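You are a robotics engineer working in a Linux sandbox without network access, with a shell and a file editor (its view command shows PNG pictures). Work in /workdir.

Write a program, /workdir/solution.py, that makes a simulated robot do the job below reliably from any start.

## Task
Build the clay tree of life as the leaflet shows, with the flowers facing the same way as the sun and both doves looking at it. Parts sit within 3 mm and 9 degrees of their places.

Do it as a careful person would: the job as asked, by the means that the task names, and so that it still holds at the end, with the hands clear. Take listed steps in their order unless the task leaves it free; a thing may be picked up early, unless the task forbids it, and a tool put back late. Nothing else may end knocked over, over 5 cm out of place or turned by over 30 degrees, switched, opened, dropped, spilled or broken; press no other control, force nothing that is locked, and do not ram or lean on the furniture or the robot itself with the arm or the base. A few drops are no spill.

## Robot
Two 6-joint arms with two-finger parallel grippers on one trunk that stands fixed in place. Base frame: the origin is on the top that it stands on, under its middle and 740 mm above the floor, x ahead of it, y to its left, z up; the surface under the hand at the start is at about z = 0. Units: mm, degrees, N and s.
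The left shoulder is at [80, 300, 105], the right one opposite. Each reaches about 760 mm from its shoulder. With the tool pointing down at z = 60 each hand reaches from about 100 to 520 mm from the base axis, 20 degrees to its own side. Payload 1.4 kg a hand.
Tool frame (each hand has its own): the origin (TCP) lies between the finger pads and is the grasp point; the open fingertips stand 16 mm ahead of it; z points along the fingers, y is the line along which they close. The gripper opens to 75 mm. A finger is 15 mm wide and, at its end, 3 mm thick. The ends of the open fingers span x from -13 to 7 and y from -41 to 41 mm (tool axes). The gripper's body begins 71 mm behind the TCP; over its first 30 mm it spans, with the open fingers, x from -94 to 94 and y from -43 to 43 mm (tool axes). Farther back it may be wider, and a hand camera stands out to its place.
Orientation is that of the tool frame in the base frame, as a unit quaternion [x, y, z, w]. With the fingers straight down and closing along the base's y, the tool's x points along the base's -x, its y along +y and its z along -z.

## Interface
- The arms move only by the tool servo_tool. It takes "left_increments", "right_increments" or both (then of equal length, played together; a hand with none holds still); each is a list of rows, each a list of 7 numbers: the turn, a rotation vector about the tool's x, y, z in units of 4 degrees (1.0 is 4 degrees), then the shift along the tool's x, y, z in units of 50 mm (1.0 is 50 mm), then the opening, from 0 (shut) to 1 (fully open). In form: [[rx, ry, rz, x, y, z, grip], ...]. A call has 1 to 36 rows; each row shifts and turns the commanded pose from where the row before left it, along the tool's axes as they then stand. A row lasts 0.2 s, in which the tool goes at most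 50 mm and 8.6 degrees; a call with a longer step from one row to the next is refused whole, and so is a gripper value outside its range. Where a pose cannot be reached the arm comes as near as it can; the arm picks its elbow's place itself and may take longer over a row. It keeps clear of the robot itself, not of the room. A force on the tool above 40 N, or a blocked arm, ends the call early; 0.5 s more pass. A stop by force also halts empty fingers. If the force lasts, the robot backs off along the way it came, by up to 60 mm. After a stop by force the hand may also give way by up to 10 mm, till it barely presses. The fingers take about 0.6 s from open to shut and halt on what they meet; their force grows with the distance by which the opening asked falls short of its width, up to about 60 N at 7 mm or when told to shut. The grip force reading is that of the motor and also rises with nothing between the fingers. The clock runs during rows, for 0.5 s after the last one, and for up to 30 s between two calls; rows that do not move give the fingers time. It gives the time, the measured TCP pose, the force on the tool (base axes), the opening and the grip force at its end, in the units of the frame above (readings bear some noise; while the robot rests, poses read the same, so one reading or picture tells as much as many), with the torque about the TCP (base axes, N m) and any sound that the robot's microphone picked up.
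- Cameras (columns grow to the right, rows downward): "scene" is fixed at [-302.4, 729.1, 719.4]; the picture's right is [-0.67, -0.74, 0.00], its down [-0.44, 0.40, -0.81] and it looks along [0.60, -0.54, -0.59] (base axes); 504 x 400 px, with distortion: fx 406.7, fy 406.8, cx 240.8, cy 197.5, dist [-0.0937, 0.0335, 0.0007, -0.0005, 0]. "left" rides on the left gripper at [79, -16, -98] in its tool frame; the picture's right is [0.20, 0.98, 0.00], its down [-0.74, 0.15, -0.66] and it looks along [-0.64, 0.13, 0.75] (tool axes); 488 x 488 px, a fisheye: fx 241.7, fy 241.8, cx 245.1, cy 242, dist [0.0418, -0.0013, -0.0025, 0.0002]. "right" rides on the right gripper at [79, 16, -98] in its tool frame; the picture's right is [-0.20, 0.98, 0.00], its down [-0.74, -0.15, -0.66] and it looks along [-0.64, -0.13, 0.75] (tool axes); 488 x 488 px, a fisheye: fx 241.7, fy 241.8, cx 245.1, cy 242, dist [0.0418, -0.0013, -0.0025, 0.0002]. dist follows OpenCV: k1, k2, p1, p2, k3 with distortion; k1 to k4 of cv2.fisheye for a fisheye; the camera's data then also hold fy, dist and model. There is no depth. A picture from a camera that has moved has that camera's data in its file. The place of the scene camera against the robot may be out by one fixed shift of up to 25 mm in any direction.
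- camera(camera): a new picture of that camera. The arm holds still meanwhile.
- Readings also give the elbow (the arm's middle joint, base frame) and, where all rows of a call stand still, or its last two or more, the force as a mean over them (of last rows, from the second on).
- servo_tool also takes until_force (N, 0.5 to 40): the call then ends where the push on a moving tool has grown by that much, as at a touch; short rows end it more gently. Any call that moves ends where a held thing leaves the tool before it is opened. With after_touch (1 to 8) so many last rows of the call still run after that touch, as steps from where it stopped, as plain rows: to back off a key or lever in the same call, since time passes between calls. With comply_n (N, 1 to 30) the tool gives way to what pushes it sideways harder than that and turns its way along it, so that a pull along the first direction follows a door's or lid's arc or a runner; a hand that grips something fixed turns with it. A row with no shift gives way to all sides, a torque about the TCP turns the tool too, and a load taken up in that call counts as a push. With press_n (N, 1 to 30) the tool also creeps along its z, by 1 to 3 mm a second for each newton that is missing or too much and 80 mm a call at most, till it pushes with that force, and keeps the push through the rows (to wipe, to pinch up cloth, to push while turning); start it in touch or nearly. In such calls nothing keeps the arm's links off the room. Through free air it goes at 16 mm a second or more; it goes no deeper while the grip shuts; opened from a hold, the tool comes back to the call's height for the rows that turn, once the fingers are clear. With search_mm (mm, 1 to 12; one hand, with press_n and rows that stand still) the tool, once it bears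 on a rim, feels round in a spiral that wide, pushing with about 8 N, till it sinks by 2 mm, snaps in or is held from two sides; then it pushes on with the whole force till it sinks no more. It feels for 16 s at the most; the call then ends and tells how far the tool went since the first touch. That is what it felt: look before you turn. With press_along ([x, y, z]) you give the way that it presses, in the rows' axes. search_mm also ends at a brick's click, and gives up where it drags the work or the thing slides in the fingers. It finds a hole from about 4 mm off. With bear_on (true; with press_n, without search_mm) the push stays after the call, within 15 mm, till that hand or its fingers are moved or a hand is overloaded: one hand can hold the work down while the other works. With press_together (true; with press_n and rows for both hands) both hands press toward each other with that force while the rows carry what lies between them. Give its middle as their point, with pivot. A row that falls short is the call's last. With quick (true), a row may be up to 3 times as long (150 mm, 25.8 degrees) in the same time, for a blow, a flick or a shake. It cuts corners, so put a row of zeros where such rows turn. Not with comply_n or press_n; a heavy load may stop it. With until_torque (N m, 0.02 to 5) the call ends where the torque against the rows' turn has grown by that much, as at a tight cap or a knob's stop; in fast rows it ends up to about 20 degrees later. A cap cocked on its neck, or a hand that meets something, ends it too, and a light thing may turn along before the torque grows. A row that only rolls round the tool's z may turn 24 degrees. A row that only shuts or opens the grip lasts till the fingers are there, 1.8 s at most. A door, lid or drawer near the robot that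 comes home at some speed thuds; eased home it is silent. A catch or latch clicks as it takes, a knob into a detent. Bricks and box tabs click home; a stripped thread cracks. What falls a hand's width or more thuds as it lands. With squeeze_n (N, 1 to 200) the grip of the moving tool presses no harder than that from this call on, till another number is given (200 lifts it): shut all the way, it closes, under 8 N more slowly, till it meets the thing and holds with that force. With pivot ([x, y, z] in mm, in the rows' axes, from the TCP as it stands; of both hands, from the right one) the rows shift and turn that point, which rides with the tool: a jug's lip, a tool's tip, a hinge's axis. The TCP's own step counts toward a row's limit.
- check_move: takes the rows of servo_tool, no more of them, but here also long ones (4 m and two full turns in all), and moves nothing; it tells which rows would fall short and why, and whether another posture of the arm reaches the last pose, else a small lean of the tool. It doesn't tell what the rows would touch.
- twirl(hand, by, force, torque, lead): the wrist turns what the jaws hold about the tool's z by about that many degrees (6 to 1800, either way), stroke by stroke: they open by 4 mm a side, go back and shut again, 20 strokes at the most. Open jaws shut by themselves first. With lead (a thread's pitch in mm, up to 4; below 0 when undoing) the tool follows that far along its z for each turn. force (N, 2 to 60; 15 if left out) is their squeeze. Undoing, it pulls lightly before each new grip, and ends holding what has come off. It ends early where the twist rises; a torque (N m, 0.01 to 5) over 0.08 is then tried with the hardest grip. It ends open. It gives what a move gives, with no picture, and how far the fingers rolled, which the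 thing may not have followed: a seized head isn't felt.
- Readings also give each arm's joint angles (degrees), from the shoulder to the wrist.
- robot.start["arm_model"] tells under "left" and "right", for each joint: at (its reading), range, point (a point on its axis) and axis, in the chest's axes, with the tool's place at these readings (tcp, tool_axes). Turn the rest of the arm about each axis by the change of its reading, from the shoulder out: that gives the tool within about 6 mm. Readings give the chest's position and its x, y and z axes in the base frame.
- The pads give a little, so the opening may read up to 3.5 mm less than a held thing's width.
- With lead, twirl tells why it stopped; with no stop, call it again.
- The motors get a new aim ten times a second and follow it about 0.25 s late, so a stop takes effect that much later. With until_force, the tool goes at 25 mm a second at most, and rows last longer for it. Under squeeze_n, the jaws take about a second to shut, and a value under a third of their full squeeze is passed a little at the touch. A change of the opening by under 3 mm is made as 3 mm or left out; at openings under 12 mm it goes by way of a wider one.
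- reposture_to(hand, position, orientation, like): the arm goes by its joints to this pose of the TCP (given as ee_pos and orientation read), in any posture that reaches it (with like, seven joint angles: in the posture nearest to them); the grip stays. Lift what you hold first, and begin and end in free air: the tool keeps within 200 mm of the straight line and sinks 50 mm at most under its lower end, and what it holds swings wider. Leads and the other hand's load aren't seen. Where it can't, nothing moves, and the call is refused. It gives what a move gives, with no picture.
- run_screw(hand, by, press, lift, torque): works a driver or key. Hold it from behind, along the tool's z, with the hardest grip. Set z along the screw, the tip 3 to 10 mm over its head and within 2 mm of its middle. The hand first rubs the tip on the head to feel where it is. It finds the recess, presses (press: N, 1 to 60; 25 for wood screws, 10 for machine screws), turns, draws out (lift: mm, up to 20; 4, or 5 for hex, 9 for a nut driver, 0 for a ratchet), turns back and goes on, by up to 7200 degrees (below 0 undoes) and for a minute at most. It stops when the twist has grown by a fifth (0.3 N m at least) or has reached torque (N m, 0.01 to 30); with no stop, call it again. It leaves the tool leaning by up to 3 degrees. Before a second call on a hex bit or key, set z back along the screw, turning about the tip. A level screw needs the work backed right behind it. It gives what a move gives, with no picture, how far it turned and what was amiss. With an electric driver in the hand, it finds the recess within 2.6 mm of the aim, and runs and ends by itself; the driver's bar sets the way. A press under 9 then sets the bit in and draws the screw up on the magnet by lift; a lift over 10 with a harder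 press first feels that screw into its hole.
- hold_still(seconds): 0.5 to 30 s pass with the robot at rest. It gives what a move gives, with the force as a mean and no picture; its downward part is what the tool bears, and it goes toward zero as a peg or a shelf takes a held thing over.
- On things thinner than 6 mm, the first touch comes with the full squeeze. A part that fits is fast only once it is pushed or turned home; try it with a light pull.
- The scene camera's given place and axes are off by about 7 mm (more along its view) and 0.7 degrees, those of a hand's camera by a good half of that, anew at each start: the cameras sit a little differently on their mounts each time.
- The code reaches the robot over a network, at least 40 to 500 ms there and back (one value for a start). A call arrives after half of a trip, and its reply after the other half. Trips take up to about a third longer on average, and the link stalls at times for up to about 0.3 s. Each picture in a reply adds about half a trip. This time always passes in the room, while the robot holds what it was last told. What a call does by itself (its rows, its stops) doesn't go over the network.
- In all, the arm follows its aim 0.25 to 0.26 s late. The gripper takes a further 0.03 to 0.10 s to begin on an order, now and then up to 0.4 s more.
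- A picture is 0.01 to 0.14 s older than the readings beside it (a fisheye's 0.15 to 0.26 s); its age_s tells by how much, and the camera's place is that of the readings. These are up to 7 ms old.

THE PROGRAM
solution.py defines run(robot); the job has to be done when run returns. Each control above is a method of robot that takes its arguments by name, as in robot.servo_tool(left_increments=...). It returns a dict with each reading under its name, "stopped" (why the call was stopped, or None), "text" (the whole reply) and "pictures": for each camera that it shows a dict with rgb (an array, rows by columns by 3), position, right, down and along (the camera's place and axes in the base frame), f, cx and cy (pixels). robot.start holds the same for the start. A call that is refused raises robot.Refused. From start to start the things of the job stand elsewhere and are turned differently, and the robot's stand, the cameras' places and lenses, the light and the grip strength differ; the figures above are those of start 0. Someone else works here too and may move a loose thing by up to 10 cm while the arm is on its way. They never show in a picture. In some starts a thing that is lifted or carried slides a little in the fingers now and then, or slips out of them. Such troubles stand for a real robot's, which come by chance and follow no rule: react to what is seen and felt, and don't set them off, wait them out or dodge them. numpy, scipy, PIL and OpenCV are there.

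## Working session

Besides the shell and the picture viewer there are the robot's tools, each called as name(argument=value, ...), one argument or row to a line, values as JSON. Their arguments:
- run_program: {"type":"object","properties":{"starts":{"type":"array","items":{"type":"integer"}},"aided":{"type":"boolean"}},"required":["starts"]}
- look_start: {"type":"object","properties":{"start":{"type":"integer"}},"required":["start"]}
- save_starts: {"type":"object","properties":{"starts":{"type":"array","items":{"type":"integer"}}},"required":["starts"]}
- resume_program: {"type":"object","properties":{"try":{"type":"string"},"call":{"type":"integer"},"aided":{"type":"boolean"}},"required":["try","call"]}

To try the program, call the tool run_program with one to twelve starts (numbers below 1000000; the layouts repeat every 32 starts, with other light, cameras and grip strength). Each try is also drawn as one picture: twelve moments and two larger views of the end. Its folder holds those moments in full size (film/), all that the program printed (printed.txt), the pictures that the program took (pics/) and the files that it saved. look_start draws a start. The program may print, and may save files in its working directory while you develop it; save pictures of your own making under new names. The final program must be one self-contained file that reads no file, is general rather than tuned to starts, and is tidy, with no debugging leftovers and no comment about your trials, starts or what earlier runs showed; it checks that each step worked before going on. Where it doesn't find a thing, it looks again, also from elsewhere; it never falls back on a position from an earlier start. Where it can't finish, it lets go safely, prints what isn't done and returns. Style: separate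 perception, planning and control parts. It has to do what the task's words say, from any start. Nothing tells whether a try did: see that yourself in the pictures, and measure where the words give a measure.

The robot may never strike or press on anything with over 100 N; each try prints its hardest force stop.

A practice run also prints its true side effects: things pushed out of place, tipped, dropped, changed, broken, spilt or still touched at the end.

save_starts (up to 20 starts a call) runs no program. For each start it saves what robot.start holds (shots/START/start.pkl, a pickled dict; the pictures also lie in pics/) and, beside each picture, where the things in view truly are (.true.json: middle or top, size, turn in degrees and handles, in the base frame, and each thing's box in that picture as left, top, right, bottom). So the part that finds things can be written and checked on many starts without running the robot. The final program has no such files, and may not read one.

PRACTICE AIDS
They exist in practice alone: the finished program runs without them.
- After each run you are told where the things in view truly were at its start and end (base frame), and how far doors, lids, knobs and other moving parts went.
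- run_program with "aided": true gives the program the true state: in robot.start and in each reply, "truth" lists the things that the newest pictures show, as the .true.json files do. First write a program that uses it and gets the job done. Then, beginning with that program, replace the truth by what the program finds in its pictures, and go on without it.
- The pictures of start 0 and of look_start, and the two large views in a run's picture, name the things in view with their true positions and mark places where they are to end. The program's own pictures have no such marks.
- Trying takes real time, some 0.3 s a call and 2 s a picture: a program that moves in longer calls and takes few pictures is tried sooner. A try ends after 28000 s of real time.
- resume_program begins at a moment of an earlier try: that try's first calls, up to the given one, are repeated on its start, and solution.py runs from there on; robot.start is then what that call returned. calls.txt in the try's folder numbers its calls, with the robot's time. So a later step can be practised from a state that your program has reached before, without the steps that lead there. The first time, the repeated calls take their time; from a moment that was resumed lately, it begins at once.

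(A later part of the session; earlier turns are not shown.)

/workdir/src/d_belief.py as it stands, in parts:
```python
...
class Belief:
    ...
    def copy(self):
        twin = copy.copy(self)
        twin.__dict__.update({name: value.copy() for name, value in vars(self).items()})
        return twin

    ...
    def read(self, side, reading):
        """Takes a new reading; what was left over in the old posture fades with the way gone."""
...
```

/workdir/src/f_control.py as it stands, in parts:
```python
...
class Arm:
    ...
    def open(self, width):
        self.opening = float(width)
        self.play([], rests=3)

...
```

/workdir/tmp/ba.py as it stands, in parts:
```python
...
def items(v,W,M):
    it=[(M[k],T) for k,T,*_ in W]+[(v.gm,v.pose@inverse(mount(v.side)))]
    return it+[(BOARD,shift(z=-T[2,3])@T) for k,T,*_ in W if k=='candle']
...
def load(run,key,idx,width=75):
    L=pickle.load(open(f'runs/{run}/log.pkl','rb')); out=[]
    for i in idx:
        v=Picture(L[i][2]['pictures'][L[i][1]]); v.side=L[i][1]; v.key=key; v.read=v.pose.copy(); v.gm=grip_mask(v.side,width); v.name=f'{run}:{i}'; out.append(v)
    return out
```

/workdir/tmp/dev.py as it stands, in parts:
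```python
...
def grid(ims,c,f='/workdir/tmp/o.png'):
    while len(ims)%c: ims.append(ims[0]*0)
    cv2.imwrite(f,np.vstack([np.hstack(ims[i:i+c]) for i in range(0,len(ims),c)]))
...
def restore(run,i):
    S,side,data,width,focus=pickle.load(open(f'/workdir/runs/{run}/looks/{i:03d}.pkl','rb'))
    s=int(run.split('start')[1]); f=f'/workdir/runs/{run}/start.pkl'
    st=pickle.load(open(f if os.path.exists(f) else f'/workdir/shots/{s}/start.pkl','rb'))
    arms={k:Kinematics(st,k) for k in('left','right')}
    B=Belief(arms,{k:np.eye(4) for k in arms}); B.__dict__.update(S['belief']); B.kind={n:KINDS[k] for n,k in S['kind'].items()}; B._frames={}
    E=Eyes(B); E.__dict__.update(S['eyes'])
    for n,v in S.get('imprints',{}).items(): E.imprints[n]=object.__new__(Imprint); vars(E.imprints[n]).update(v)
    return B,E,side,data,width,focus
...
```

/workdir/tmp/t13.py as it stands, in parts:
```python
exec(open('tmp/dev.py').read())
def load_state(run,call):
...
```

```bash
cd /workdir; cat src/c_see.py
```

```text
# ======================================================================
# Perception
# ======================================================================

PAINTS = {
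    WOOD: (170, 135, 105), GREY: (55, 52, 54), BLUE: (48, 72, 148), GREEN: (42, 88, 54),
    TEAL: (38, 98, 112), PURPLE: (66, 43, 96), ORANGE: (150, 78, 42), YELLOW: (165, 132, 42),
    PINK: (148, 49, 86), RED: (137, 40, 41), WHITE: (160, 154, 156), WAX: (148, 130, 107),
    CREAM: (200, 195, 182), STEEL: (69, 58, 49), HOLE: (40, 30, 18), VAGUE: (100, 100, 100)}
GAMMA = 2.2


def tone(rgb):
    """Log brightness and two log colour differences."""
    r, g, b = np.moveaxis(np.log(np.asarray(rgb, np.float32) + 14), -1, 0)
    return np.stack([(r + g + b) / 3, (r - g) * 0.707, (r + g - 2 * b) * 0.408], -1)


TONES = tone([PAINTS[k] for k in range(len(PAINTS))])


def likeness(seen, paint):
    """How well tones match a paint, from 0 to 1; shade and gloss count little."""
    want = TONES[paint]
    depth = np.linalg.norm(want[..., 1:], axis=-1)
    hue = want[..., 1:] / (depth[..., None] + 1e-6)
    off = seen - want
    along = off[..., 1] * hue[..., 0] + off[..., 2] * hue[..., 1]
    across = off[..., 2] * hue[..., 0] - off[..., 1] * hue[..., 1]
    misfit = ((off[..., 0] / 0.55) ** 2 + (along / (0.1 + 0.2 * depth)) ** 2
              + (across / (0.09 + 0.07 * depth)) ** 2)
    hole = np.maximum(off[..., 0], 0) ** 2 / 0.2
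    return np.exp(-0.5 * np.where(np.asarray(paint) == HOLE, hole, misfit))


def camera_pose(data):
    axes = np.array([data['right'], data['down'], data['along']], float).T
    return pose(data['position'], Rotation.from_matrix(axes).as_matrix())


class Picture:
    """One fisheye picture; `pose` is the best guess at the camera's place."""

    def __init__(self, data, cast):
        self.cast = cast
        self.rgb = np.asarray(data['rgb'])[..., :3]
        self.height, self.width = self.rgb.shape[:2]
        self.focal = np.array([data['f'], data['fy']])
        self.centre = np.array([data['cx'], data['cy']])
        self.dist = np.array(data['dist'], float)
        self.pose = camera_pose(data)
        self.linear = cv2.GaussianBlur((self.rgb.astype(np.float32) / 255) ** GAMMA, (0, 0), 0.6)
        self.tones = tone(255 * self.linear ** (1 / GAMMA)) - cast
        self._maps = {}

    def pixels(self, points):
        """Projects points given in the camera's frame."""
        radius = np.hypot(points[..., 0], points[..., 1]) + 1e-9
        angle, k = np.arctan2(radius, points[..., 2]), self.dist
        s = np.minimum(angle * angle, 2.5)
        bent = angle * (1 + s * (k[0] + s * (k[1] + s * (k[2] + s * k[3]))))
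        return self.centre + self.focal * points[..., :2] * (bent / radius)[..., None]

    def project(self, points):
        return self.pixels(transform(inverse(self.pose), points))

    def inside(self, pixels, margin=3):
        x, y = pixels[..., 0], pixels[..., 1]
        within = (x > margin) & (y > margin) & (x < self.width - 1 - margin) & (y < self.height - 1 - margin)
        return within & (np.linalg.norm((pixels - self.centre) / self.focal, axis=-1) < 1.13 - margin / 240)

    def paint_map(self, paint, blur=0.0):
        if (paint, blur) not in self._maps:
            plain = self.paint_map(paint) if blur else np.sqrt(likeness(self.tones, paint), dtype=np.float32)
            self._maps[paint, blur] = cv2.GaussianBlur(plain, (0, 0), blur) if blur else plain
        return self._maps[paint, blur]

    def look_up(self, image, pixels):
        x = np.clip(np.rint(pixels[..., 0]), 0, self.width - 1).astype(int)
        y = np.clip(np.rint(pixels[..., 1]), 0, self.height - 1).astype(int)
        return image[y, x]

    def grain(self):
        """The slopes of the tones, with strong and faint edges made nearly alike."""
        slopes = np.concatenate(np.gradient(cv2.blur(self.tones * (0.6, 1, 1), (2, 2)), axis=(0, 1)), -1)
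        return (slopes / (np.linalg.norm(slopes, axis=-1, keepdims=True) + 0.04)).astype(np.float32)


class Imprint:
    """How a held part looked. The camera rides on the hand, so it looks the same until it slides."""
    STEPS = np.array(list(product(range(-14, 15), repeat=2)))

    def __init__(self, picture, mask):
        pixels = np.argwhere(cv2.dilate(mask.astype(np.uint8), np.ones((3, 3))))[:, ::-1]
        self.pixels = pixels[::len(pixels) // 1500 + 1]
        self.grain = picture.look_up(picture.grain(), self.pixels).ravel()

    def compare(self, picture):
        """How far the part has moved in a later picture, in pixels, and how alike it looks there."""
        grain = picture.look_up(picture.grain(), self.pixels + self.STEPS[:, None]).reshape(len(self.STEPS), -1)
        alike = unit(grain) @ unit(self.grain)
        best = np.argmax(alike - 0.06 * self.STEPS.any(1))
        return self.STEPS[best], alike[best]


Contour = namedtuple('Contour', 'points normals paint light own')


class Drawing:
    """What a picture should show of some (mesh, pose) items."""

    def __init__(self, picture, items):
        self.picture, self.items = picture, items
        to_camera = inverse(picture.pose)
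        self.local, self.facing = [], []
        corners, depths, tags = [], [], []
        for index, (mesh, at) in enumerate(items):
            local = to_camera @ at
            facing = np.sum(mesh.normals * (inverse(local)[:3, 3] - mesh.middles), 1) > 0
            points = transform(local, mesh.points)
            pixels, distance = picture.pixels(points), np.linalg.norm(points, axis=1)
            quads = np.flatnonzero(facing & (points[:, 2] > 0.1 * distance)[mesh.quads].all(1))
            light = 0.62 + 0.5 * np.clip(mesh.normals[quads] @ at[2, :3], -0.3, 1)
            for half in ([0, 1, 2], [0, 2, 3]):
                nodes = mesh.quads[quads][:, half]
                corners.append(pixels[nodes])
                depths.append(distance[nodes])
                tags.append(np.c_[np.full(len(quads), index), mesh.paint[quads], light])
            self.local.append(local)
            self.facing.append(facing)
        self.depth, face = self._rasterise(np.vstack(corners), np.vstack(depths))
        tags = np.vstack(tags + [[[-1, WOOD, 1.0]]])
        self.item, self.paint = tags[:, 0].astype(int)[face], tags[:, 1].astype(int)[face]
        self.light = tags[:, 2][face]

    def _rasterise(self, corners, depths):
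        width, height = self.picture.width, self.picture.height
        low = np.maximum(np.ceil(corners.min(1)), 0).astype(int)
        high = np.minimum(np.floor(corners.max(1)), [width - 1, height - 1]).astype(int)
        size = np.maximum(high - low + 1, 0)
        u, v = corners[:, 1] - corners[:, 0], corners[:, 2] - corners[:, 0]
        area = u[:, 0] * v[:, 1] - u[:, 1] * v[:, 0]
        count = size.prod(1) * (np.abs(area) > 1e-6)
        face = np.repeat(np.arange(len(corners)), count)
        y, x = np.divmod(np.arange(len(face)) - (np.cumsum(count) - count)[face], size[face, 0])
        x, y = x + low[face, 0], y + low[face, 1]
        dx, dy = x - corners[face, 0, 0], y - corners[face, 0, 1]
        a = (dx * v[face, 1] - dy * v[face, 0]) / area[face]
        b = (dy * u[face, 0] - dx * u[face, 1]) / area[face]
        hit = (a >= 0) & (b >= 0) & (a + b <= 1)
        face, a, b, cell = face[hit], a[hit], b[hit], (y * width + x)[hit]
        near = 1 / depths[face]
        depth = 1 / (near[:, 0] * (1 - a - b) + near[:, 1] * a + near[:, 2] * b)
        nearest = np.full(width * height, 1e5)
        np.minimum.at(nearest, cell, depth)
        owner = np.full(width * height, -1)
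        front = depth <= nearest[cell]
        owner[cell[front]] = face[front]
        return nearest.reshape(height, width), owner.reshape(height, width)

    def area(self, index):
        rows, columns = np.nonzero((self.item == index) & (self.paint != VAGUE))
        return int(self.picture.inside(np.c_[columns, rows]).sum())

    def patches(self, index, count=240):
        """Seen surface points of an item, in its own frame, with their paints."""
        mesh, picture, local = self.items[index][0], self.picture, self.local[index]
        sight = inverse(local)[:3, 3] - mesh.middles
        slant = np.maximum(np.sum(mesh.normals * unit(sight), 1), 0)
        points, quads = mesh.sample(4 * count, mesh.areas * slant * (mesh.paint != VAGUE) + 1e-9)
        seen = transform(local, points)
        pixels = picture.pixels(seen)
        keep = (picture.inside(pixels) & (picture.look_up(self.item, pixels) == index)
                & (picture.look_up(self.paint, pixels) == mesh.paint[quads])
                & (picture.look_up(self.depth, pixels) > np.linalg.norm(seen, axis=1) - 3))
        return points[keep][:count], mesh.paint[quads[keep]][:count]

    def contour(self, index, spacing=2.0):
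        """Seen points on an item's outlines, creases and paint borders."""
        mesh, picture, local = self.items[index][0], self.picture, self.local[index]
        facing = self.facing[index][mesh.sides]
        chosen = np.flatnonzero((facing[:, 0] != facing[:, 1]) | (facing.all(1) & mesh.marked))
        ends = picture.pixels(transform(local, mesh.points[mesh.edges[chosen]]))
        length = np.linalg.norm(ends[:, 1] - ends[:, 0], axis=1) * picture.inside(ends, -40).all(1)
        total = np.cumsum(length)
        marks = np.arange(spacing / 2, total[-1] if len(total) else 0, spacing)
        which = np.searchsorted(total, marks)
        share = (1 - (total[which] - marks) / length[which])[:, None]
        nodes = mesh.edges[chosen[which]]
        start, end = mesh.points[nodes[:, 0]], mesh.points[nodes[:, 1]]
        points = start + share * (end - start)
        seen = transform(local, points)
        pixels = picture.pixels(seen)
        tangent = unit(picture.pixels(transform(local, points + 0.1 * unit(end - start))) - pixels)
        normals = np.c_[-tangent[:, 1], tangent[:, 0]]
        distance = np.linalg.norm(seen, axis=1)
        flanks = np.stack([pixels - 1.5 * normals, pixels + 1.5 * normals])
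        depth, paint = picture.look_up(self.depth, flanks), picture.look_up(self.paint, flanks)
        light, item = picture.look_up(self.light, flanks), picture.look_up(self.item, flanks)
        own = (item == index) & (np.abs(depth - distance) < 3 + distance / 30)
        keep = (picture.inside(pixels, 5) & own.any(0) & (depth.max(0) > distance - 0.7)
                & ((item == index) | (depth > distance - 3)).all(0) & (paint != VAGUE).all(0)
                & ((paint[0] != paint[1]) | (np.abs(light[0] - light[1]) > 0.25)))
        return Contour(points[keep], normals[keep], paint.T[keep], light.T[keep], own.T[keep])


def match_contour(picture, contour, pixels, reach):
    """Finds each contour point's edge along its normal.

    Gives the offsets in pixels, how sure they are, and how clear an edge was to be expected.
    """
    steps = np.arange(-reach - 2.5, reach + 2.6, 0.5)
    normals = contour.normals[:, None]
    line = pixels[:, None] + steps[None, :, None] * normals
    profile = 0
    for aside in (-0.7, 0.7):
        grid = (line + aside * normals[..., ::-1] * [-1, 1]).astype(np.float32)
        profile = profile + cv2.remap(picture.linear, grid[..., 0], grid[..., 1], cv2.INTER_CUBIC) / 2
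    tones = tone(255 * np.maximum(profile, 0) ** (1 / GAMMA)) - picture.cast
    before, after = tones[:, 1:-9], tones[:, 9:-1]
    paint, own = contour.paint, contour.own
    first, second = paint[:, :1], paint[:, 1:]
    fit = [likeness(before, first), likeness(after, second)]
    swapped = [likeness(after, first), likeness(before, second)]
    score = 1.0
    for side in (0, 1):
        inner = np.sqrt(fit[side]) * (1 - 0.9 * swapped[side] / (swapped[side] + fit[side] + 1e-6) * (first != second))
        score = score * np.where(own[:, side:side + 1], inner, 0.4 + 0.6 * np.sqrt(fit[side]))
    expected = (contour.light[:, 1:] - contour.light[:, :1]) * (after[..., 0] - before[..., 0])
    score = score * np.where(first == second, 0.6 * (expected > 0), 1.0)
    slope = profile[:, 2:] - profile[:, :-2]
    grey = slope.mean(-1, keepdims=True)
    strength = np.linalg.norm(slope - 0.5 * grey, axis=-1)
    level = np.maximum(profile[:, 1:-9] + profile[:, 9:-1], 0).mean(-1) / 2 + 0.003
    scale = 255 / GAMMA * level ** (1 / GAMMA - 1)
    left, peak, right = strength[:, 3:-5] * scale, strength[:, 4:-4] * scale, strength[:, 5:-3] * scale
    offsets = steps[5:-5]
    quality = score * peak / (peak + 6) * ((peak >= left) & (peak > right) & (peak > 2.5))
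    best = np.argmax(quality * np.sqrt(peak) * np.exp(-0.5 * (offsets / (0.8 * reach)) ** 2), 1)
    row = np.arange(len(pixels))
    left, peak, right = left[row, best], peak[row, best], right[row, best]
    fine = np.clip(0.25 * (right - left) / (2 * peak - left - right + 1e-6), -0.3, 0.3)
    quality = quality[row, best]
    blending = np.max(np.transpose(swapped)[len(offsets) // 2] * own, 1)
    clear = (1 - 0.95 * np.minimum(2 * blending, 1)) * np.where(own.all(1), 0.4, 1)
    return offsets[best] + fine, np.minimum(quality / 0.3, 1) * (quality > 0.04), clear


def pixel_slopes(picture, seen, normals):
    """How fast points of the camera's frame move along their normals, per mm."""
    base = picture.pixels(seen)
    return np.stack([np.sum((picture.pixels(seen + 0.01 * axis) - base) * normals, 1) / 0.01
                     for axis in np.eye(3)], 1)


def paint_scores(picture, placings, points, paint, blur):
    """How well each point's paint shows under each placing (n x 4 x 4, into the camera's frame)."""
    pixels = picture.pixels(points @ placings[:, :3, :3].transpose(0, 2, 1) + placings[:, None, :3, 3])
    scores = np.zeros(pixels.shape[:2])
    for colour in np.unique(paint):
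        mine = paint == colour
        scores[:, mine] = picture.look_up(picture.paint_map(colour, blur), pixels[:, mine])
    return np.where(picture.inside(pixels), scores, 0.3)


Fit = namedtuple('Fit', 'local information pull edges paint')


class Sighting:
    """One item of a drawing, to be laid over its likeness in the picture."""

    def __init__(self, drawing, index):
        self.picture, self.drawn = drawing.picture, drawing.local[index]
        self.contour = drawing.contour(index)
        self.points, self.paint = drawing.patches(index)
        self.usable = len(self.contour.points) >= 16 and len(self.points) >= 20

    def slopes(self, local):
        """The contour's pixels, and how they move along their normals with a twist of the item."""
        seen = transform(local, self.contour.points)
        slopes = pixel_slopes(self.picture, seen, self.contour.normals) @ local[:3, :3]
        return self.picture.pixels(seen), np.c_[slopes, np.cross(self.contour.points, slopes)]

    def doubt(self, local, cov):
        """The deviation of the contour in pixels."""
        slopes = self.slopes(local)[1]
        return np.sqrt(np.mean(np.sum(slopes @ cov * slopes, 1)))

    def search(self, local, cov):
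        """Lines the paints up, by drawing twists from a narrowing distribution."""
        rng, root = np.random.default_rng(0), np.linalg.cholesky(cov + 1e-12 * np.eye(6))
        mean, scatter = np.zeros(6), 1.5 * np.eye(6)
        for blur in (4.0, 4.0, 2.0, 2.0, 1.0):
            draws = mean + rng.normal(size=(300, 6)) @ scatter.T
            twists = draws @ root.T
            steps = np.tile(np.eye(4), (len(draws), 1, 1))
            steps[:, :3, 3], steps[:, :3, :3] = twists[:, :3], Rotation.from_rotvec(twists[:, 3:]).as_matrix()
            score = paint_scores(self.picture, local @ steps, self.points[:120], self.paint[:120], blur).mean(1)
            best = draws[np.argsort(0.004 * np.sum(draws ** 2, 1) - score)[:24]]
            mean, scatter = best.mean(0), np.linalg.cholesky(1.3 * np.cov(best.T) + 1e-6 * np.eye(6))
        return nudge(local, root @ mean)

    def refine(self, expected, cov, start, reaches):
        """Lines the edges up. An even swelling of the outline, as blur gives it, is left out of the result."""
        local, own = start, self.contour.own.astype(float)
        for reach in reaches:
            pixels, slopes = self.slopes(local)
            offsets, sure, clear = match_contour(self.picture, self.contour, pixels, reach)
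            rows, step = np.c_[slopes, own[:, 0] - own[:, 1]], np.zeros(7)
            back = twist_between(local, expected)
            for width in (0.5 * reach, 0.25 * reach):
                weights = sure / (1 + ((offsets - rows @ step) / width) ** 2) / 0.6 ** 2
                full, pull = rows.T @ (rows * weights[:, None]), rows.T @ (weights * offsets)
                full[6, 6] += 1 / 0.25 ** 2
                information = full[:6, :6] - np.outer(full[6, :6], full[6, :6]) / full[6, 6]
                swell, pull = pull[6], pull[:6] - full[6, :6] * pull[6] / full[6, 6]
                step[:6] = np.linalg.solve(np.eye(6) + cov @ information, cov @ pull + back)
                step[6] = (swell - full[6, :6] @ step[:6]) / full[6, 6]
            local, pull = nudge(local, step[:6]), pull - information @ step[:6]
        edges = np.sum(clear * (np.abs(offsets - rows @ step) < 0.9) * np.minimum(2 * sure, 1)) / (clear.sum() + 1)
        paint = np.mean(paint_scores(self.picture, local[None], self.points, self.paint, 0.0) > 0.29)
        return Fit(local, information, pull, edges, paint)

    def fit(self, expected, cov):
        doubt = self.doubt(expected, cov)
        if doubt > 2:
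            return self.refine(expected, cov, self.search(expected, cov), (5, 4, 3, 2))
        return self.refine(expected, cov, expected, (5, 3, 2) if doubt > 0.8 else (3, 2))

    def tints(self, local):
        """How far the picture's tones lie from those of the paints."""
        seen = self.picture.look_up(self.picture.tones, self.picture.pixels(transform(local, self.points)))
        keep = (likeness(seen, self.paint) > 0.02) & ~np.isin(self.paint, (HOLE, GREY, STEEL))
        return (seen - TONES[self.paint])[keep]


def merit(fit):
    return fit.edges + fit.paint


def convincing(fit):
    return fit.edges > 0.35 and fit.paint > 0.55
```

```bash
cd /workdir; cat > tmp/t14.py <<'E'
exec(open('tmp/dev.py').read())
# raw crops round the held part for several looks
ims=[]
for run,i in eval(sys.argv[1]):
    S,side,data,width,focus=pickle.load(open(f'/workdir/runs/{run}/looks/{i:03d}.pkl','rb'))
    rgb=np.asarray(data['rgb'])[...,:3]
    c=rgb[170:310,175:315,::-1]
    im=cv2.resize((255*(c/255)**.7).astype(np.uint8),None,fx=3.5,fy=3.5,interpolation=cv2.INTER_CUBIC)[::-1,::-1].copy()
    for k in range(0,490,70): cv2.line(im,(0,k),(12,k),(0,255,255)); cv2.line(im,(478,k),(490,k),(0,255,255))
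    cv2.putText(im,f'{run} {i}',(20,20),0,.5,(0,255,255)); ims.append(im)
grid(ims,int(sys.argv[2]) if len(sys.argv)>2 else 3)
E
python tmp/t14.py "[('022_start22',i) for i in (64,65,66,67,68,70)]"
```

```text
(no output)
```

View /workdir/tmp/o.png

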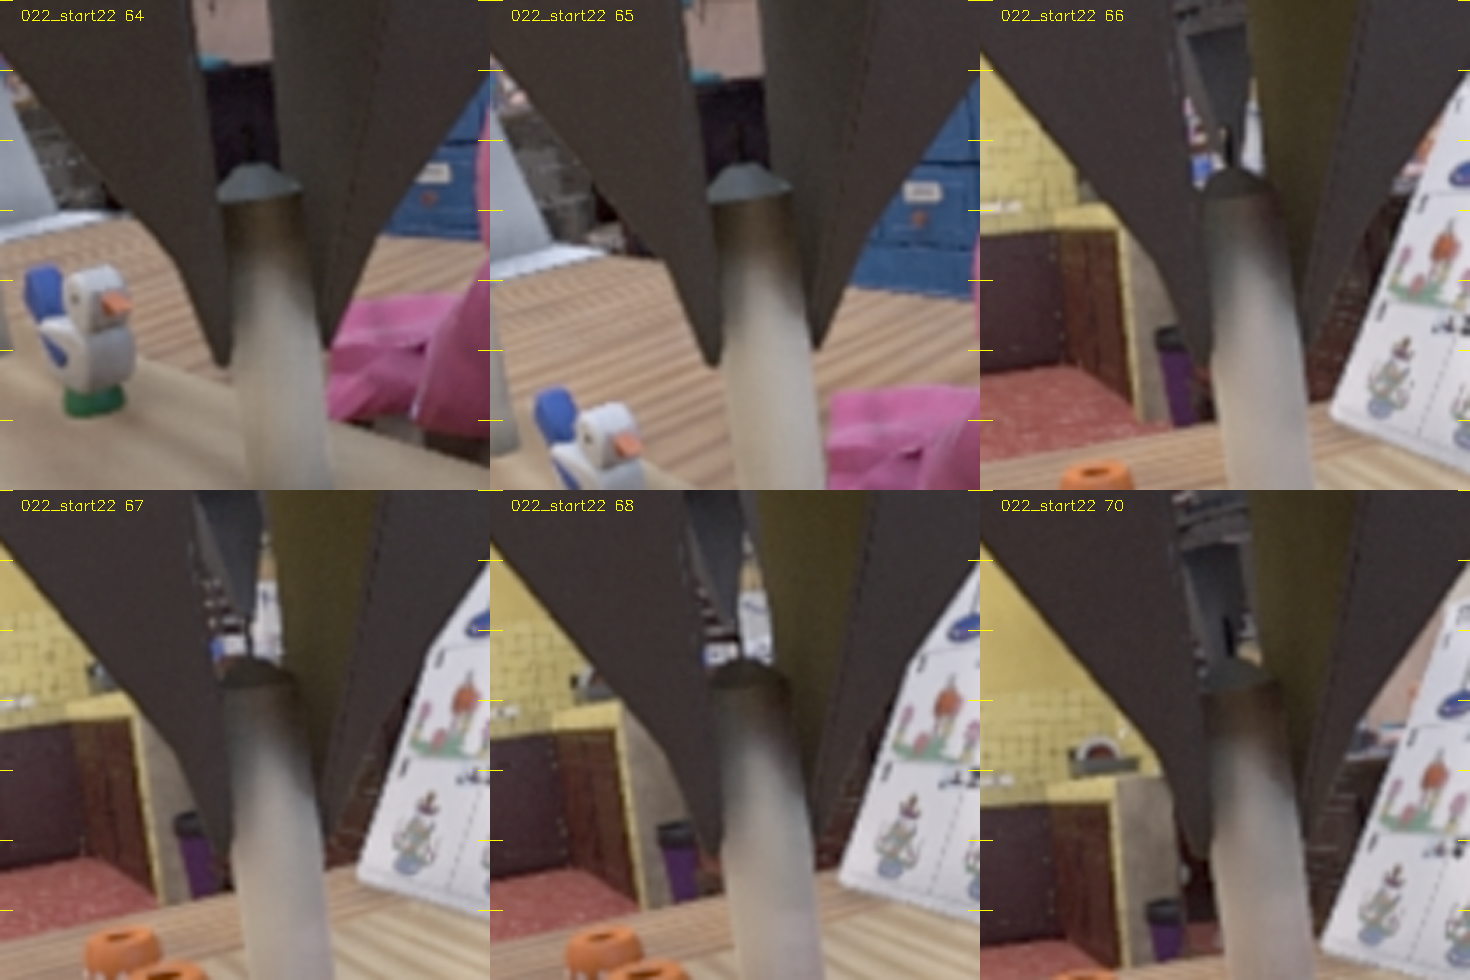

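```bash
cd /workdir; awk '$1>=502 && $1<=585' runs/022_start19/log.txt | sed -e 's/ F [^ ]* w [^ ]*//' | cut -c1-230 | grep -v "^5[0-1][0-9]    r 1"; 
```

```text
502 look 120 r tebo1:85/89 yefl2:49/86  T[yefl2 5.9,5.5,0.4 tilt 0/0.9 yaw 0.8] T[tebo1 4.6,5.9,0.8 tilt 0/0.4 yaw 1.4]
502 PLACED yellow flower 2 [ 0.2 -0.1  0.5] [0.7 0.5 0.6] holder [ 0.1 -0.6 -0.1] 
502 FILL blue flower [31.1 52.1 32.9] time 1030.0
502 PLAN blue flower 2 right [ 0  0 23] yaw 90 pitch 45 spin 0 score -1.02
502 pick
504    r 45 233.4,-231.8,88.0 lag 0.8,1.5,-0.6 
505 look 121 r blfl2:72/86  T[blfl2 11.7,5.6,0.3 tilt 0/0.5 yaw 0.7] T[tebo1 4.6,5.9,0.7 tilt 0/0.4 yaw 1.3]
507 look 122 r blfl2:65/88  T[blfl2 11.7,5.6,0.3 tilt 0/0.6 yaw 0.7] T[tebo1 4.6,5.9,0.7 tilt 0/0.4 yaw 1.3]
509 look 123 r blfl2:60/85  T[blfl2 11.7,5.6,0.3 tilt 0/0.6 yaw 0.7] T[tebo1 4.6,6.0,0.7 tilt 0/0.4 yaw 1.3]
510    r 0 235.3,-229.9,47.5 lag -0.9,-0.6,-0.1 
511 look 124 r absent ['foot 1'] do1:63/80 blfl2:62/92 do2:80/84 blfl1:62/89 grbo1:59/72 ca1:72/100  
513 look 125 r blfl2:67/93 inhand 14.2,-0.2,21.9 T[blfl2 12.5,4.7,0.4 tilt 0/4.7 yaw 1.9] T[tebo1 4.6,6.0,0.7 tilt 0/0.4 yaw 1.3]
513 plug
513 approach
514    r 33 299.2,179.1,193.3 lag -0.4,0.5,-3.9 tip -0.8,1.1,29.0 lean 4.4,-5.1 yaw 0.4 
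515 look 126 r blfl2:72/97 tebo1:84/95 tip -1.1,1.3,28.5 lean 4.0,-5.4 yaw 0.5 inhand 14.1,-0.3,22.0 sd 0.8 T[blfl2 3.8,6.1,0.2 tilt 4/6.9 yaw 1.8] T[tebo1 4.5,6.1,0.7 tilt 0/0.3 yaw 1.3]
515 dip
515 line_up
516    r lag -0.2,0.6,3.5 tip -1.4,0.4,2.3 lean 5.3,-4.4 yaw -0.7 
517    r lag -0.7,-0.1,1.0 tip -1.0,1.5,4.6 lean 5.2,-4.8 yaw -0.1 
518 look 127 r blfl2:70/94 tebo1:86/95 tip -1.5,1.6,3.5 lean 5.0,-4.7 yaw -0.2 inhand 14.0,-0.3,22.0 sd 0.8 T[blfl2 3.5,6.5,0.2 tilt 5/7.1 yaw 1.5] T[tebo1 4.4,6.1,0.8 tilt 0/0.4 yaw 1.3]
519    r lag -0.6,-0.4,0.3 tip -0.6,1.7,5.3 lean 4.8,-4.8 yaw -0.4 
520 look 128 r blfl2:66/93 tebo1:80/96 tip -0.7,2.0,5.4 lean 4.7,-4.9 yaw -0.3 inhand 13.9,-0.3,22.0 sd 0.7 T[blfl2 3.7,6.3,-0.7 tilt 5/7.1 yaw 1.7] T[tebo1 4.4,6.1,0.8 tilt 0/0.5 yaw 1.3]
520 lower
521    r lag 1.0,0.6,-0.8 tip -2.3,0.9,3.5 lean 4.9,-5.0 yaw 0.0 
522    r lag -0.3,-0.2,-2.1 tip -0.8,2.0,2.1 lean 4.6,-5.3 yaw 0.2 
523    r lag 0.7,-2.1,-4.9 tip -2.0,-1.2,0.1 lean 4.9,-4.4 yaw 0.3 
524    r lag 1.1,-3.6,-5.8 tip -0.8,-1.2,-1.1 lean 4.9,-4.6 yaw 0.2 
525    r lag 1.1,-3.7,-6.6 tip -0.8,-0.9,-1.6 lean 5.0,-4.8 yaw 0.3 
526    r lag 1.9,-4.5,-7.3 tip 0.2,-1.6,-1.5 lean 5.0,-5.1 yaw 0.2 
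527    r lag 1.6,-4.8,-7.3 tip 2.3,-3.0,-1.2 lean 5.0,-5.1 yaw 0.1 
528    r lag 1.7,-5.7,-7.4 tip 3.9,-3.7,-1.0 lean 5.1,-5.3 yaw 0.2 
529    r lag 1.3,-5.9,-7.3 tip 6.1,-5.3,-0.8 lean 5.0,-5.2 yaw 0.2 
530    r lag -0.5,-2.9,-6.6 tip 4.0,-5.1,-1.0 lean 2.4,-2.4 yaw 0.0 
531    r lag -0.4,-1.9,-5.5 tip 0.1,-0.6,-0.1 lean -0.1,-0.3 yaw 0.1 
531 push_home
532    r lag -0.9,-4.7,-8.5 tip 0.1,-0.9,-0.5 lean 0.0,0.1 yaw 0.2 
533    r lag -2.4,-7.0,-12.0 tip 1.5,-1.8,-1.6 lean -0.5,0.3 yaw 0.1 
534    r lag -2.5,-7.1,-12.7 tip 1.5,-1.6,-2.1 lean -0.5,0.2 yaw 0.2 
535    r lag -3.6,-9.4,-16.7 tip 2.2,-2.3,-2.9 lean -0.6,0.3 yaw 0.0 
536    r lag -3.3,-9.7,-17.1 tip 1.9,-2.0,-3.3 lean -0.6,0.3 yaw 0.0 
537    r lag -1.4,-1.5,-4.0 tip 1.6,1.4,-0.6 lean -0.4,-0.5 yaw 0.2 
538 look 129 r blfl2:58/91 tebo1:85/95 tip 4.3,-0.5,0.2 lean -1.5,-1.7 yaw -0.6 inhand 13.9,-0.4,22.1 sd 0.7 T[blfl2 3.9,5.7,-0.1 tilt 4/1.2 yaw 1.1] T[tebo1 4.7,5.7,0.9 tilt 2/1.1 yaw 0.5]
538 LEFT inf origin 3.9,-0.9,13.9
539    r lag -0.5,-0.4,-4.1 tip 0.2,1.4,11.1 lean -0.4,-1.0 yaw 0.2 
539 feel_rim
539 line_up
540    r lag 0.9,-1.0,-0.9 tip 3.2,0.4,9.1 lean 0.2,0.2 yaw 0.1 
541    r lag 0.8,1.6,5.2 tip 3.1,-2.9,3.2 lean 0.6,0.8 yaw -0.2 
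542    r lag -0.6,-0.0,-1.9 tip 5.1,-0.4,10.0 lean -0.3,-0.1 yaw 0.3 
543    r lag -0.4,0.5,1.5 tip 4.8,-1.2,6.6 lean -0.0,0.1 yaw 0.2 
544 look 130 r blfl2:68/95 tebo1:87/95 tip 3.7,-0.6,4.3 lean 0.6,1.3 yaw 0.3 inhand 13.8,-0.4,22.1 sd 0.7 T[blfl2 3.0,5.9,-0.6 tilt 6/1.3 yaw 2.3] T[tebo1 4.9,6.1,0.8 tilt 0/0.6 yaw 0.7]
545    r lag -0.0,-0.3,0.4 tip 4.7,-0.2,7.8 lean -0.1,-0.0 yaw -0.0 
546 look 131 r blfl2:65/92 tebo1:85/95 tip 4.4,0.2,7.3 lean -0.0,-0.1 yaw -0.0 inhand 13.8,-0.4,22.0 sd 0.7 T[blfl2 3.5,5.9,-0.7 tilt 5/0.6 yaw 1.7] T[tebo1 4.9,6.2,0.8 tilt 0/0.6 yaw 0.7]
546 lower
547    r lag 0.3,0.2,-0.1 tip 4.3,-0.8,5.2 lean -0.0,-0.1 yaw -0.1 
548    r lag 0.1,-0.1,-0.6 tip 4.6,-0.3,4.2 lean -0.1,-0.2 yaw -0.1 
549    r lag -0.1,-0.4,-0.2 tip 4.7,-0.1,2.2 lean -0.0,-0.1 yaw -0.1 
550    r lag 0.1,-0.9,-0.8 tip 4.5,0.4,1.3 lean -0.0,-0.1 yaw -0.1 
551    r lag 0.3,-0.6,-2.2 tip 4.4,0.5,1.1 lean -0.2,-0.5 yaw -0.1 
552    r lag 0.6,-1.8,-3.2 tip 3.6,-1.8,0.0 lean 0.0,0.3 yaw -0.1 
553 look 132 r blfl2:69/92 tebo1:84/93 tip 4.4,-2.7,0.6 lean -0.1,-0.1 yaw -0.2 inhand 13.9,-0.4,21.6 sd 2.0 T[blfl2 3.7,6.3,-0.5 tilt 5/0.3 yaw 1.9] T[tebo1 5.0,6.1,0.9 tilt 0/0.3 yaw 0.7]
553 NOTE touch tip 4.4,-2.7,0.6 lean -0.1,-0.1 yaw -0.2 inhand 13.9,-0.4,21.6 sd 2.0
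553 touched tip 4.6,-1.4,0.1 lean -0.0,-0.1 yaw -0.2 inhand 13.1,-0.6,22.7 sd 1.3
554    r lag -0.1,-1.3,-4.9 tip 4.8,1.4,11.9 lean -0.4,-0.7 yaw -0.2 
554 dip
554 line_up
555    r lag 1.7,1.3,4.2 tip -1.1,-0.3,1.6 lean -4.0,-4.4 yaw 0.1 
556    r lag -0.8,-0.4,0.3 tip 2.3,1.9,5.3 lean -5.0,-5.0 yaw 0.0 
557 look 133 r blfl2:67/91 tebo1:82/92 tip 3.8,1.3,4.8 lean -5.1,-4.6 yaw -0.2 inhand 13.4,-0.5,22.5 sd 1.2 T[blfl2 3.8,5.6,0.1 tilt 4/7.1 yaw 1.8] T[tebo1 5.1,6.2,1.0 tilt 0/0.6 yaw 0.6]
558    r lag -0.6,-0.7,-0.3 tip 2.0,1.8,5.9 lean -5.2,-4.5 yaw -0.0 
559 look 134 r blfl2:67/90 tebo1:84/92 tip 2.2,1.7,5.5 lean -5.1,-4.5 yaw -0.0 inhand 13.6,-0.5,22.4 sd 1.1 T[blfl2 3.4,5.2,-0.7 tilt 4/7.1 yaw 1.7] T[tebo1 5.1,6.2,1.0 tilt 0/0.6 yaw 0.7]
559 lower
560    r lag -0.2,0.8,0.2 tip 1.6,0.9,2.3 lean -5.2,-5.3 yaw -0.1 
561    r lag 0.0,0.0,-2.9 tip 1.4,1.8,2.8 lean -5.1,-5.4 yaw -0.2 
562    r lag -0.8,-2.9,-4.1 tip 0.6,-0.7,-0.7 lean -4.6,-4.4 yaw -0.3 
563    r lag -1.4,-4.5,-7.2 tip -0.5,-0.9,-1.1 lean -4.6,-4.5 yaw -0.0 
564    r lag -1.8,-6.0,-7.9 tip -1.7,-0.9,-0.9 lean -4.8,-4.8 yaw -0.0 
565    r lag -2.6,-6.8,-7.6 tip -2.4,-1.5,-1.1 lean -5.1,-5.1 yaw 0.0 
566    r lag -3.1,-7.1,-8.2 tip -3.6,-3.1,-0.7 lean -5.2,-5.1 yaw 0.1 
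567    r lag -2.9,-6.3,-7.5 tip -5.6,-5.7,-0.9 lean -5.2,-5.1 yaw 0.1 
568    r lag -0.9,-2.1,-6.3 tip -3.8,-6.3,-1.5 lean -2.6,-2.2 yaw -0.1 
569    r lag 1.0,-1.7,-5.1 tip -1.3,-1.1,-0.9 lean -0.2,0.0 yaw -0.1 
569 push_home
570    r lag 0.2,-4.7,-7.7 tip -1.0,-1.1,-1.9 lean 0.1,0.3 yaw 0.0 
571    r lag 0.4,-4.9,-8.5 tip -1.1,-0.8,-2.1 lean 0.1,0.2 yaw -0.0 
572    r lag -0.2,-8.1,-12.4 tip -1.0,-0.5,-2.7 lean 0.2,0.1 yaw -0.1 
573    r lag -0.2,-8.0,-13.1 tip -1.0,-0.4,-2.8 lean 0.2,-0.0 yaw -0.1 
574    r lag -1.3,-10.7,-16.6 tip -0.4,-0.7,-3.4 lean 0.3,0.0 yaw -0.0 
575    r lag -0.9,-10.9,-17.2 tip -0.7,-0.3,-3.6 lean 0.2,-0.2 yaw 0.0 
576    r lag 1.3,-1.9,-3.8 tip -1.5,1.9,-1.1 lean 0.1,-0.7 yaw 0.3 
577 look 135 r blfl2:63/92 tebo1:81/95 tip -2.3,1.2,0.3 lean -0.9,-2.1 yaw 0.9 inhand 13.5,-0.5,22.4 sd 1.1 T[blfl2 3.7,5.5,-0.1 tilt 4/1.4 yaw 2.3] T[tebo1 4.9,5.8,1.0 tilt 2/1.2 yaw 1.1]
577 LEFT 14.2 origin -2.5,0.7,14.0
578    r lag 0.5,-1.0,-4.2 tip -0.4,1.8,11.0 lean -0.4,-0.9 yaw 0.4 
578 feel_rim
578 line_up
579    r lag 0.3,-0.3,0.5 tip -5.0,1.0,7.5 lean 0.3,-0.1 yaw 0.2 
580 look 136 r blfl2:62/94 tebo1:88/93 tip -3.4,0.7,5.6 lean 1.0,1.1 yaw 0.2 inhand 13.6,-0.5,22.3 sd 1.0 T[blfl2 3.6,4.8,0.3 tilt 7/1.4 yaw 2.1] T[tebo1 5.1,6.0,1.1 tilt 0/0.5 yaw 1.3]
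581    r lag 1.4,1.5,4.5 tip -6.5,-1.7,3.9 lean 0.5,1.0 yaw -0.2 
582    r lag 0.5,-0.6,-0.5 tip -5.1,1.3,8.7 lean -0.0,0.1 yaw -0.0 
583    r lag 0.2,0.6,-0.5 tip -4.7,0.1,8.5 lean -0.1,-0.1 yaw -0.2 
584 look 137 r blfl2:69/92 tebo1:88/92 tip -5.3,0.3,7.4 lean 0.0,0.1 yaw -0.2 inhand 13.6,-0.5,22.2 sd 1.0 T[blfl2 3.9,6.7,2.4 tilt 5/0.6 yaw 2.5] T[tebo1 5.1,6.1,1.1 tilt 0/0.6 yaw 1.3]
584 lower
585    r lag 0.1,-0.2,1.1 tip -4.5,0.7,4.1 lean -0.1,0.1 yaw -0.2 
```

```bash
cd /workdir; cat > tmp/t15.py <<'E'
import sys,re,glob,collections,numpy as np
np.set_printoptions(precision=1,suppress=True,linewidth=200)
R=collections.defaultdict(list)
pat=re.compile(r'T\[(\w+?)\d (\S+),(\S+),(\S+) tilt (\d+)/(\S+) yaw (\S+)\]')
for f in sorted(sum((glob.glob(f'/workdir/runs/{p}*/log.txt') for p in sys.argv[1:]),[])):
    stage=None
    for l in open(f):
        t=l.split(' ',1)[-1].strip()
        if t=='pick': stage='pick'; before=None
        elif t in('plug','thread'): stage='carry'; last=None
        elif t=='lower' and stage=='carry':
            stage=None
            if last and rec is not None: rec+=last
        elif t.startswith('look'):
            T=[(m[0],np.array(m[1:],float)) for m in pat.findall(t)]
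            if not T: continue
            if stage=='pick':
                rec=None
                if 'inhand' not in t: before=T[0][1]
                elif before is not None and np.abs(T[0][1][:3]).max()<20:
                    a=T[0][1]; rec=[*(a[:3]-before[:3]),a[3],a[4]]; R[T[0][0]].append(rec); z0=before[2]
            elif stage=='carry' and len(T)==2 and np.abs(T[0][1][:2]-T[1][1][:2]).max()<20:
                a,b=T[0][1],T[1][1]; last=[*(a[:2]-b[:2]),a[2]-z0,a[3]-a[4]]
for k,v in R.items():
    v=np.array([r for r in v if len(r)==9])
    if len(v): print(k,len(v),'pick d',v[:,:3].mean(0),v[:,:3].std(0),'true tilt',np.bincount(v[:,3].astype(int)),'believed',np.percentile(v[:,4],[50,90,100]),'| carry',v[:,5:].mean(0),v[:,5:].std(0),np.abs(v[:,5:]).max(0))
E
python tmp/t15.py 021 022
```

```text
ap 25 pick d [-0.   0.2 -0.6] [0.4 0.4 0.3] true tilt [21  3  0  1] believed [0.5 1.  2.7] | carry [-0.1  0.2 -1.  -0.1] [0.4 0.8 0.5 0.2] [1.2 2.1 2.  0.5]
pifl 26 pick d [ 0.   0.1 -0.5] [0.4 0.6 0.3] true tilt [16 10] believed [0.8 1.6 2.1] | carry [ 0.3 -0.1 -1.2 -0.5] [0.9 0.9 0.4 0.9] [1.9 1.5 2.  2. ]
ca 27 pick d [ 0.   0.1 -0.1] [0.5 0.4 0.4] true tilt [25  2] believed [0.6 0.9 1.6] | carry [ 0.1  0.5 -1.3  0.4] [1.2 0.9 0.9 1.4] [2.6 4.  5.2 6.9]
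be 26 pick d [ 0.3 -0.2  0.1] [0.4 0.4 0.4] true tilt [26] believed [1.7 2.7 2.8] | carry [-0.8  0.3 -0.3  1.1] [0.5 0.6 0.4 0.7] [1.9 1.5 1.1 2.6]
tebo 13 pick d [-0.1  0.  -0.6] [0.5 0.3 0.4] true tilt [13] believed [0.2 0.4 0.4] | carry [-0.8  0.4 -0.6 -0.2] [0.5 0.3 0.3 0.1] [1.5 1.1 1.2 0.4]
yefl 26 pick d [ 0.   0.1 -0.4] [0.5 0.5 0.3] true tilt [19  7] believed [1.1 2.3 4.2] | carry [ 0.2 -0.1 -0.9 -0.9] [0.7 0.4 0.4 0.7] [1.4 1.  1.6 2. ]
blfl 26 pick d [ 0.1  0.  -0.3] [0.4 0.5 0.4] true tilt [24  2] believed [2.7 3.9 4.7] | carry [ 0.1  0.5 -0.9 -1.3] [0.6 0.4 0.5 1.3] [1.4 1.4 1.8 3.2]
cr 13 pick d [ 0.1 -0.1 -0.7] [0.5 0.3 0.2] true tilt [13] believed [1.  1.4 1.4] | carry [-0.7  0.4 -0.9  0.9] [0.6 0.2 0.3 0.4] [2.1 0.7 1.6 1.8]
do 12 pick d [ 0.3 -0.   0.4] [0.4 0.5 0.5] true tilt [11  1] believed [0.7 1.5 2. ] | carry [-0.2  0.  -0.8 -0.6] [0.7 0.6 0.4 0.7] [1.4 1.6 1.4 2. ]
grbo 12 pick d [0.2 0.  0.4] [0.3 0.3 0.3] true tilt [6 6] believed [0.3 0.6 0.6] | carry [-0.3 -0.  -0.2 -0.1] [0.3 0.3 0.2 0.3] [1.2 0.5 0.6 0.7]
```

```bash
cd /workdir; for s in 19 22 24; do grep -E "PLACED (crown|dove)" runs/022_start$s/log.txt; done; awk '/FILL dove/{n++} n==2' runs/022_start24/log.txt | sed -e 's/ w [^ ]*//' | cut -c1-230 | tail -32; grep -E "seek|found foot|jolt.*foot" runs/022_*/log.txt | cut -c1-150;  grep -m3 -E "^[0-9]+ foot 1|PLACED green" runs/022_start21/log.txt
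```

```text
783 PLACED crown 1 [ 0.  -0.3  0.3] [ 0.   0.2 -0.1] holder [ 0.   0.2 -1.2] 
818 PLACED dove 2 [ 0.  -0.  -0.2] [-1.5  0.4  0.2] holder [-0.1 -0.  -0.1] 
856 PLACED dove 1 [-0.1 -0.1  1.5] [-1.6  0.2  0.3] holder [ 0.5 -0.3  0.4] 
1040 PLACED crown 1 [-0.  -0.1  0.2] [ 0.1  0.1 -0.4] holder [-0.1  0.2 -0.3] 
1080 PLACED dove 1 [ 0.1 -0.1 -0.4] [-1.5  0.6  0.3] holder [-0.3 -0.2  0. ] 
1122 PLACED dove 2 [ 0.  -0.1  1. ] [-0.8 -0.4 -0.1] holder [0.3 0.1 0.7] 
654 PLACED crown 1 [-0.1 -0.2  0.4] [-0.1  0.4 -0.3] holder [ 0.   0.2 -0.3] 
691 PLACED dove 2 [ 0.1 -0.1 -0.6] [-2.   0.2  0.1] holder [ 0.  -0.1 -0.2] 
735 PLACED dove 1 [-0.1 -0.1  1. ] [-0.6 -0.1  0.1] holder [ 0.5 -0.1  0.3] 
715    r lag 0.1,-0.1,-2.2 F -0,-1,3 tip -1.5,-1.6,-0.2 lean 5.1,5.1 yaw 0.0 
716    r lag -1.0,-3.6,-3.5 F -0,-1,2 tip -1.0,-1.7,-0.5 lean 4.9,5.1 yaw 0.1 
717    r lag -2.4,-5.1,-3.9 F 0,1,4 tip -0.7,-1.6,-0.4 lean 5.1,5.3 yaw 0.0 
718    r lag -3.1,-6.0,-3.9 F 1,1,4 tip 0.2,-0.8,-0.3 lean 5.3,5.4 yaw 0.1 
719    r lag -3.1,-5.7,-2.1 F 2,2,2 tip 2.1,1.6,-2.0 lean 5.1,5.0 yaw 0.1 
720    r lag -3.1,-5.7,-2.7 F 2,2,1 tip 2.1,1.5,-3.1 lean 5.1,5.1 yaw 0.1 
721    r lag -2.6,-3.1,-2.3 F -1,-2,-2 tip 0.2,2.0,-4.0 lean 2.7,2.3 yaw -0.2 
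722    r lag -1.4,-0.4,-1.4 F -1,-2,-1 tip -1.4,1.6,-4.6 lean 0.5,-0.4 yaw -0.5 
722 push_home
723    r lag -1.6,-2.5,-2.0 F -1,-2,-2 tip -0.6,1.5,-6.3 lean -0.0,-0.6 yaw -0.2 
724    r lag -1.5,-2.3,-1.3 F 1,2,1 tip -0.5,1.8,-8.6 lean -0.1,-0.8 yaw -0.2 
725    r lag -2.0,-2.2,-1.1 F 1,2,1 tip -1.0,2.0,-11.2 lean -0.1,-0.8 yaw -0.2 
726    r lag -1.6,-2.2,-1.7 F 0,1,4 tip -0.6,2.0,-13.3 lean -0.1,-0.9 yaw -0.3 
727    r lag -2.0,-1.8,-3.1 F 1,1,4 tip -1.1,2.1,-13.9 lean 0.1,-0.6 yaw -0.3 
728    r lag -1.8,-1.9,-3.4 F 1,1,5 tip -0.9,2.0,-14.3 lean 0.1,-0.6 yaw -0.3 
729    r lag -2.2,-5.2,-6.6 F -0,-2,7 tip -0.2,2.3,-15.2 lean -0.1,-0.3 yaw -0.2 
730    r lag -2.1,-5.2,-7.2 F 0,-0,11 tip -0.1,2.3,-15.5 lean -0.1,-0.3 yaw -0.2 
731    r lag -0.9,1.4,-1.4 F 0,1,6 tip -0.8,1.9,-14.6 lean 0.0,-0.0 yaw -0.2 
732 look 174 r do1:55/88 cr1:79/91 tip -0.3,1.0,-12.4 lean 0.3,-1.9 yaw -0.4 inhand 7.1,0.0,22.6 sd 0.7 T[do1 11.6,55.9,-4.0 tilt 2/0.2 yaw 0.5] T[cr1 11.7,1.2,-0.5 tilt 2/2.0 yaw 0.0]
732 LEFT 1.0 origin -0.2,0.5,1.3
732 release
733    r 0 209.4,31.3,206.3 lag -0.8,-0.2,-1.2 F 0,-1,-1 tip -0.2,-0.5,-12.7 lean 0.2,-1.9 yaw -0.4 
734    r 1 209.8,32.5,235.7 lag -0.5,-1.0,0.4 F -1,-2,-1 
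735 look 175 r cr1:76/95 do1:57/94  T[do1 11.9,55.3,-5.2 tilt 0/1.0 yaw -0.1] T[cr1 11.9,1.0,-0.5 tilt 0/0.5 yaw 0.0]
735 PLACED dove 1 [-0.1 -0.1  1. ] [-0.6 -0.1  0.1] holder [ 0.5 -0.1  0.3] 
735 inspect
736    r 5 211.0,32.1,233.7 lag -0.2,2.2,1.6 F 1,-0,-0 
737 look 176 r ri:89/85 fo1:83/78 tebo1:78/83 cr1:73/90 do1:69/95 grbo1:67/78 blfl1:74/87 yefl1:43/88 ca2:96/100 ap1:71/88 pifl1:66/94 yefl2:52/82 be1:87/91 blfl2:69/81 ap2:81/71 do2:81/57  
738    r 9 204.9,71.8,202.5 lag -0.3,-1.0,-1.3 F 2,1,1 
739 look 177 r absent ['dove 2'] ri:75/68 fo1:74/71 grbo1:85/83 tebo1:81/90 yefl1:57/89 ca2:94/100 be2:83/78 blfl1:57/85 pifl1:63/88 ap1:82/96 yefl2:59/82 pifl2:70/89 ca1:92/98  
739 inspected {'grbo1': 2, 'tebo1': 2, 'be1': 2, 'be2': 1, 'cr1': 1, 'fo1': 149, 'pifl1': 2, 'yefl1': 1, 'yefl2': 2, 'blfl1': 2, 'ap1': 2, 'do1': 1, 'do2': 0, 'ca1': 1, 'ca2': 2, 'pifl2': 1, 'blfl2': 1, 'ap2': 1}
741    r 66 333.2,-493.9,197.6 lag 5.9,-0.3,2.7 F 2,-1,1 
runs/022_start16/log.txt:9 found foot 1 [199.5  90.9   0. ] -1 0.83 0.92
runs/022_start17/log.txt:9 found foot 1 [229.   93.7   0. ] 2 0.82 0.90
runs/022_start18/log.txt:9 found foot 1 [236.   94.5   0. ] 1 0.80 0.90
runs/022_start19/log.txt:3 found foot 1 [272.8 140.5   0. ] 0 0.74 0.86
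runs/022_start20/log.txt:9 found foot 1 [223.9  88.4   0.1] 0 0.80 0.90
runs/022_start21/log.txt:9 found foot 1 [221.3  91.8  -0. ] 1 0.81 0.90
runs/022_start22/log.txt:9 found foot 1 [196.6  88.8  -0.1] -2 0.80 0.91
runs/022_start22/log.txt:87 NOTE jolt [-1  1] 0.78 foot 1 -3.5,1.8,0.0,-0.0,0.0,-0.2
runs/022_start23/log.txt:9 found foot 1 [218.4  91.    0. ] 0 0.79 0.88
runs/022_start24/log.txt:9 found foot 1 [209.8  86.6   0.1] 0 0.79 0.90
runs/022_start25/log.txt:9 found foot 1 [227.8  91.7   0. ] 1 0.78 0.88
runs/022_start26/log.txt:9 found foot 1 [209.3  83.    0. ] -1 0.81 0.91
runs/022_start27/log.txt:9 found foot 1 [227.6  89.3   0. ] 0 0.79 0.90
19 foot 1 [217.   88.3   0.2] 0 2
73 PLACED green bough 1 [0.1 0.  0.2] [-0.   0.1 -0.4] holder [-0.   0.1  0.1] 
```

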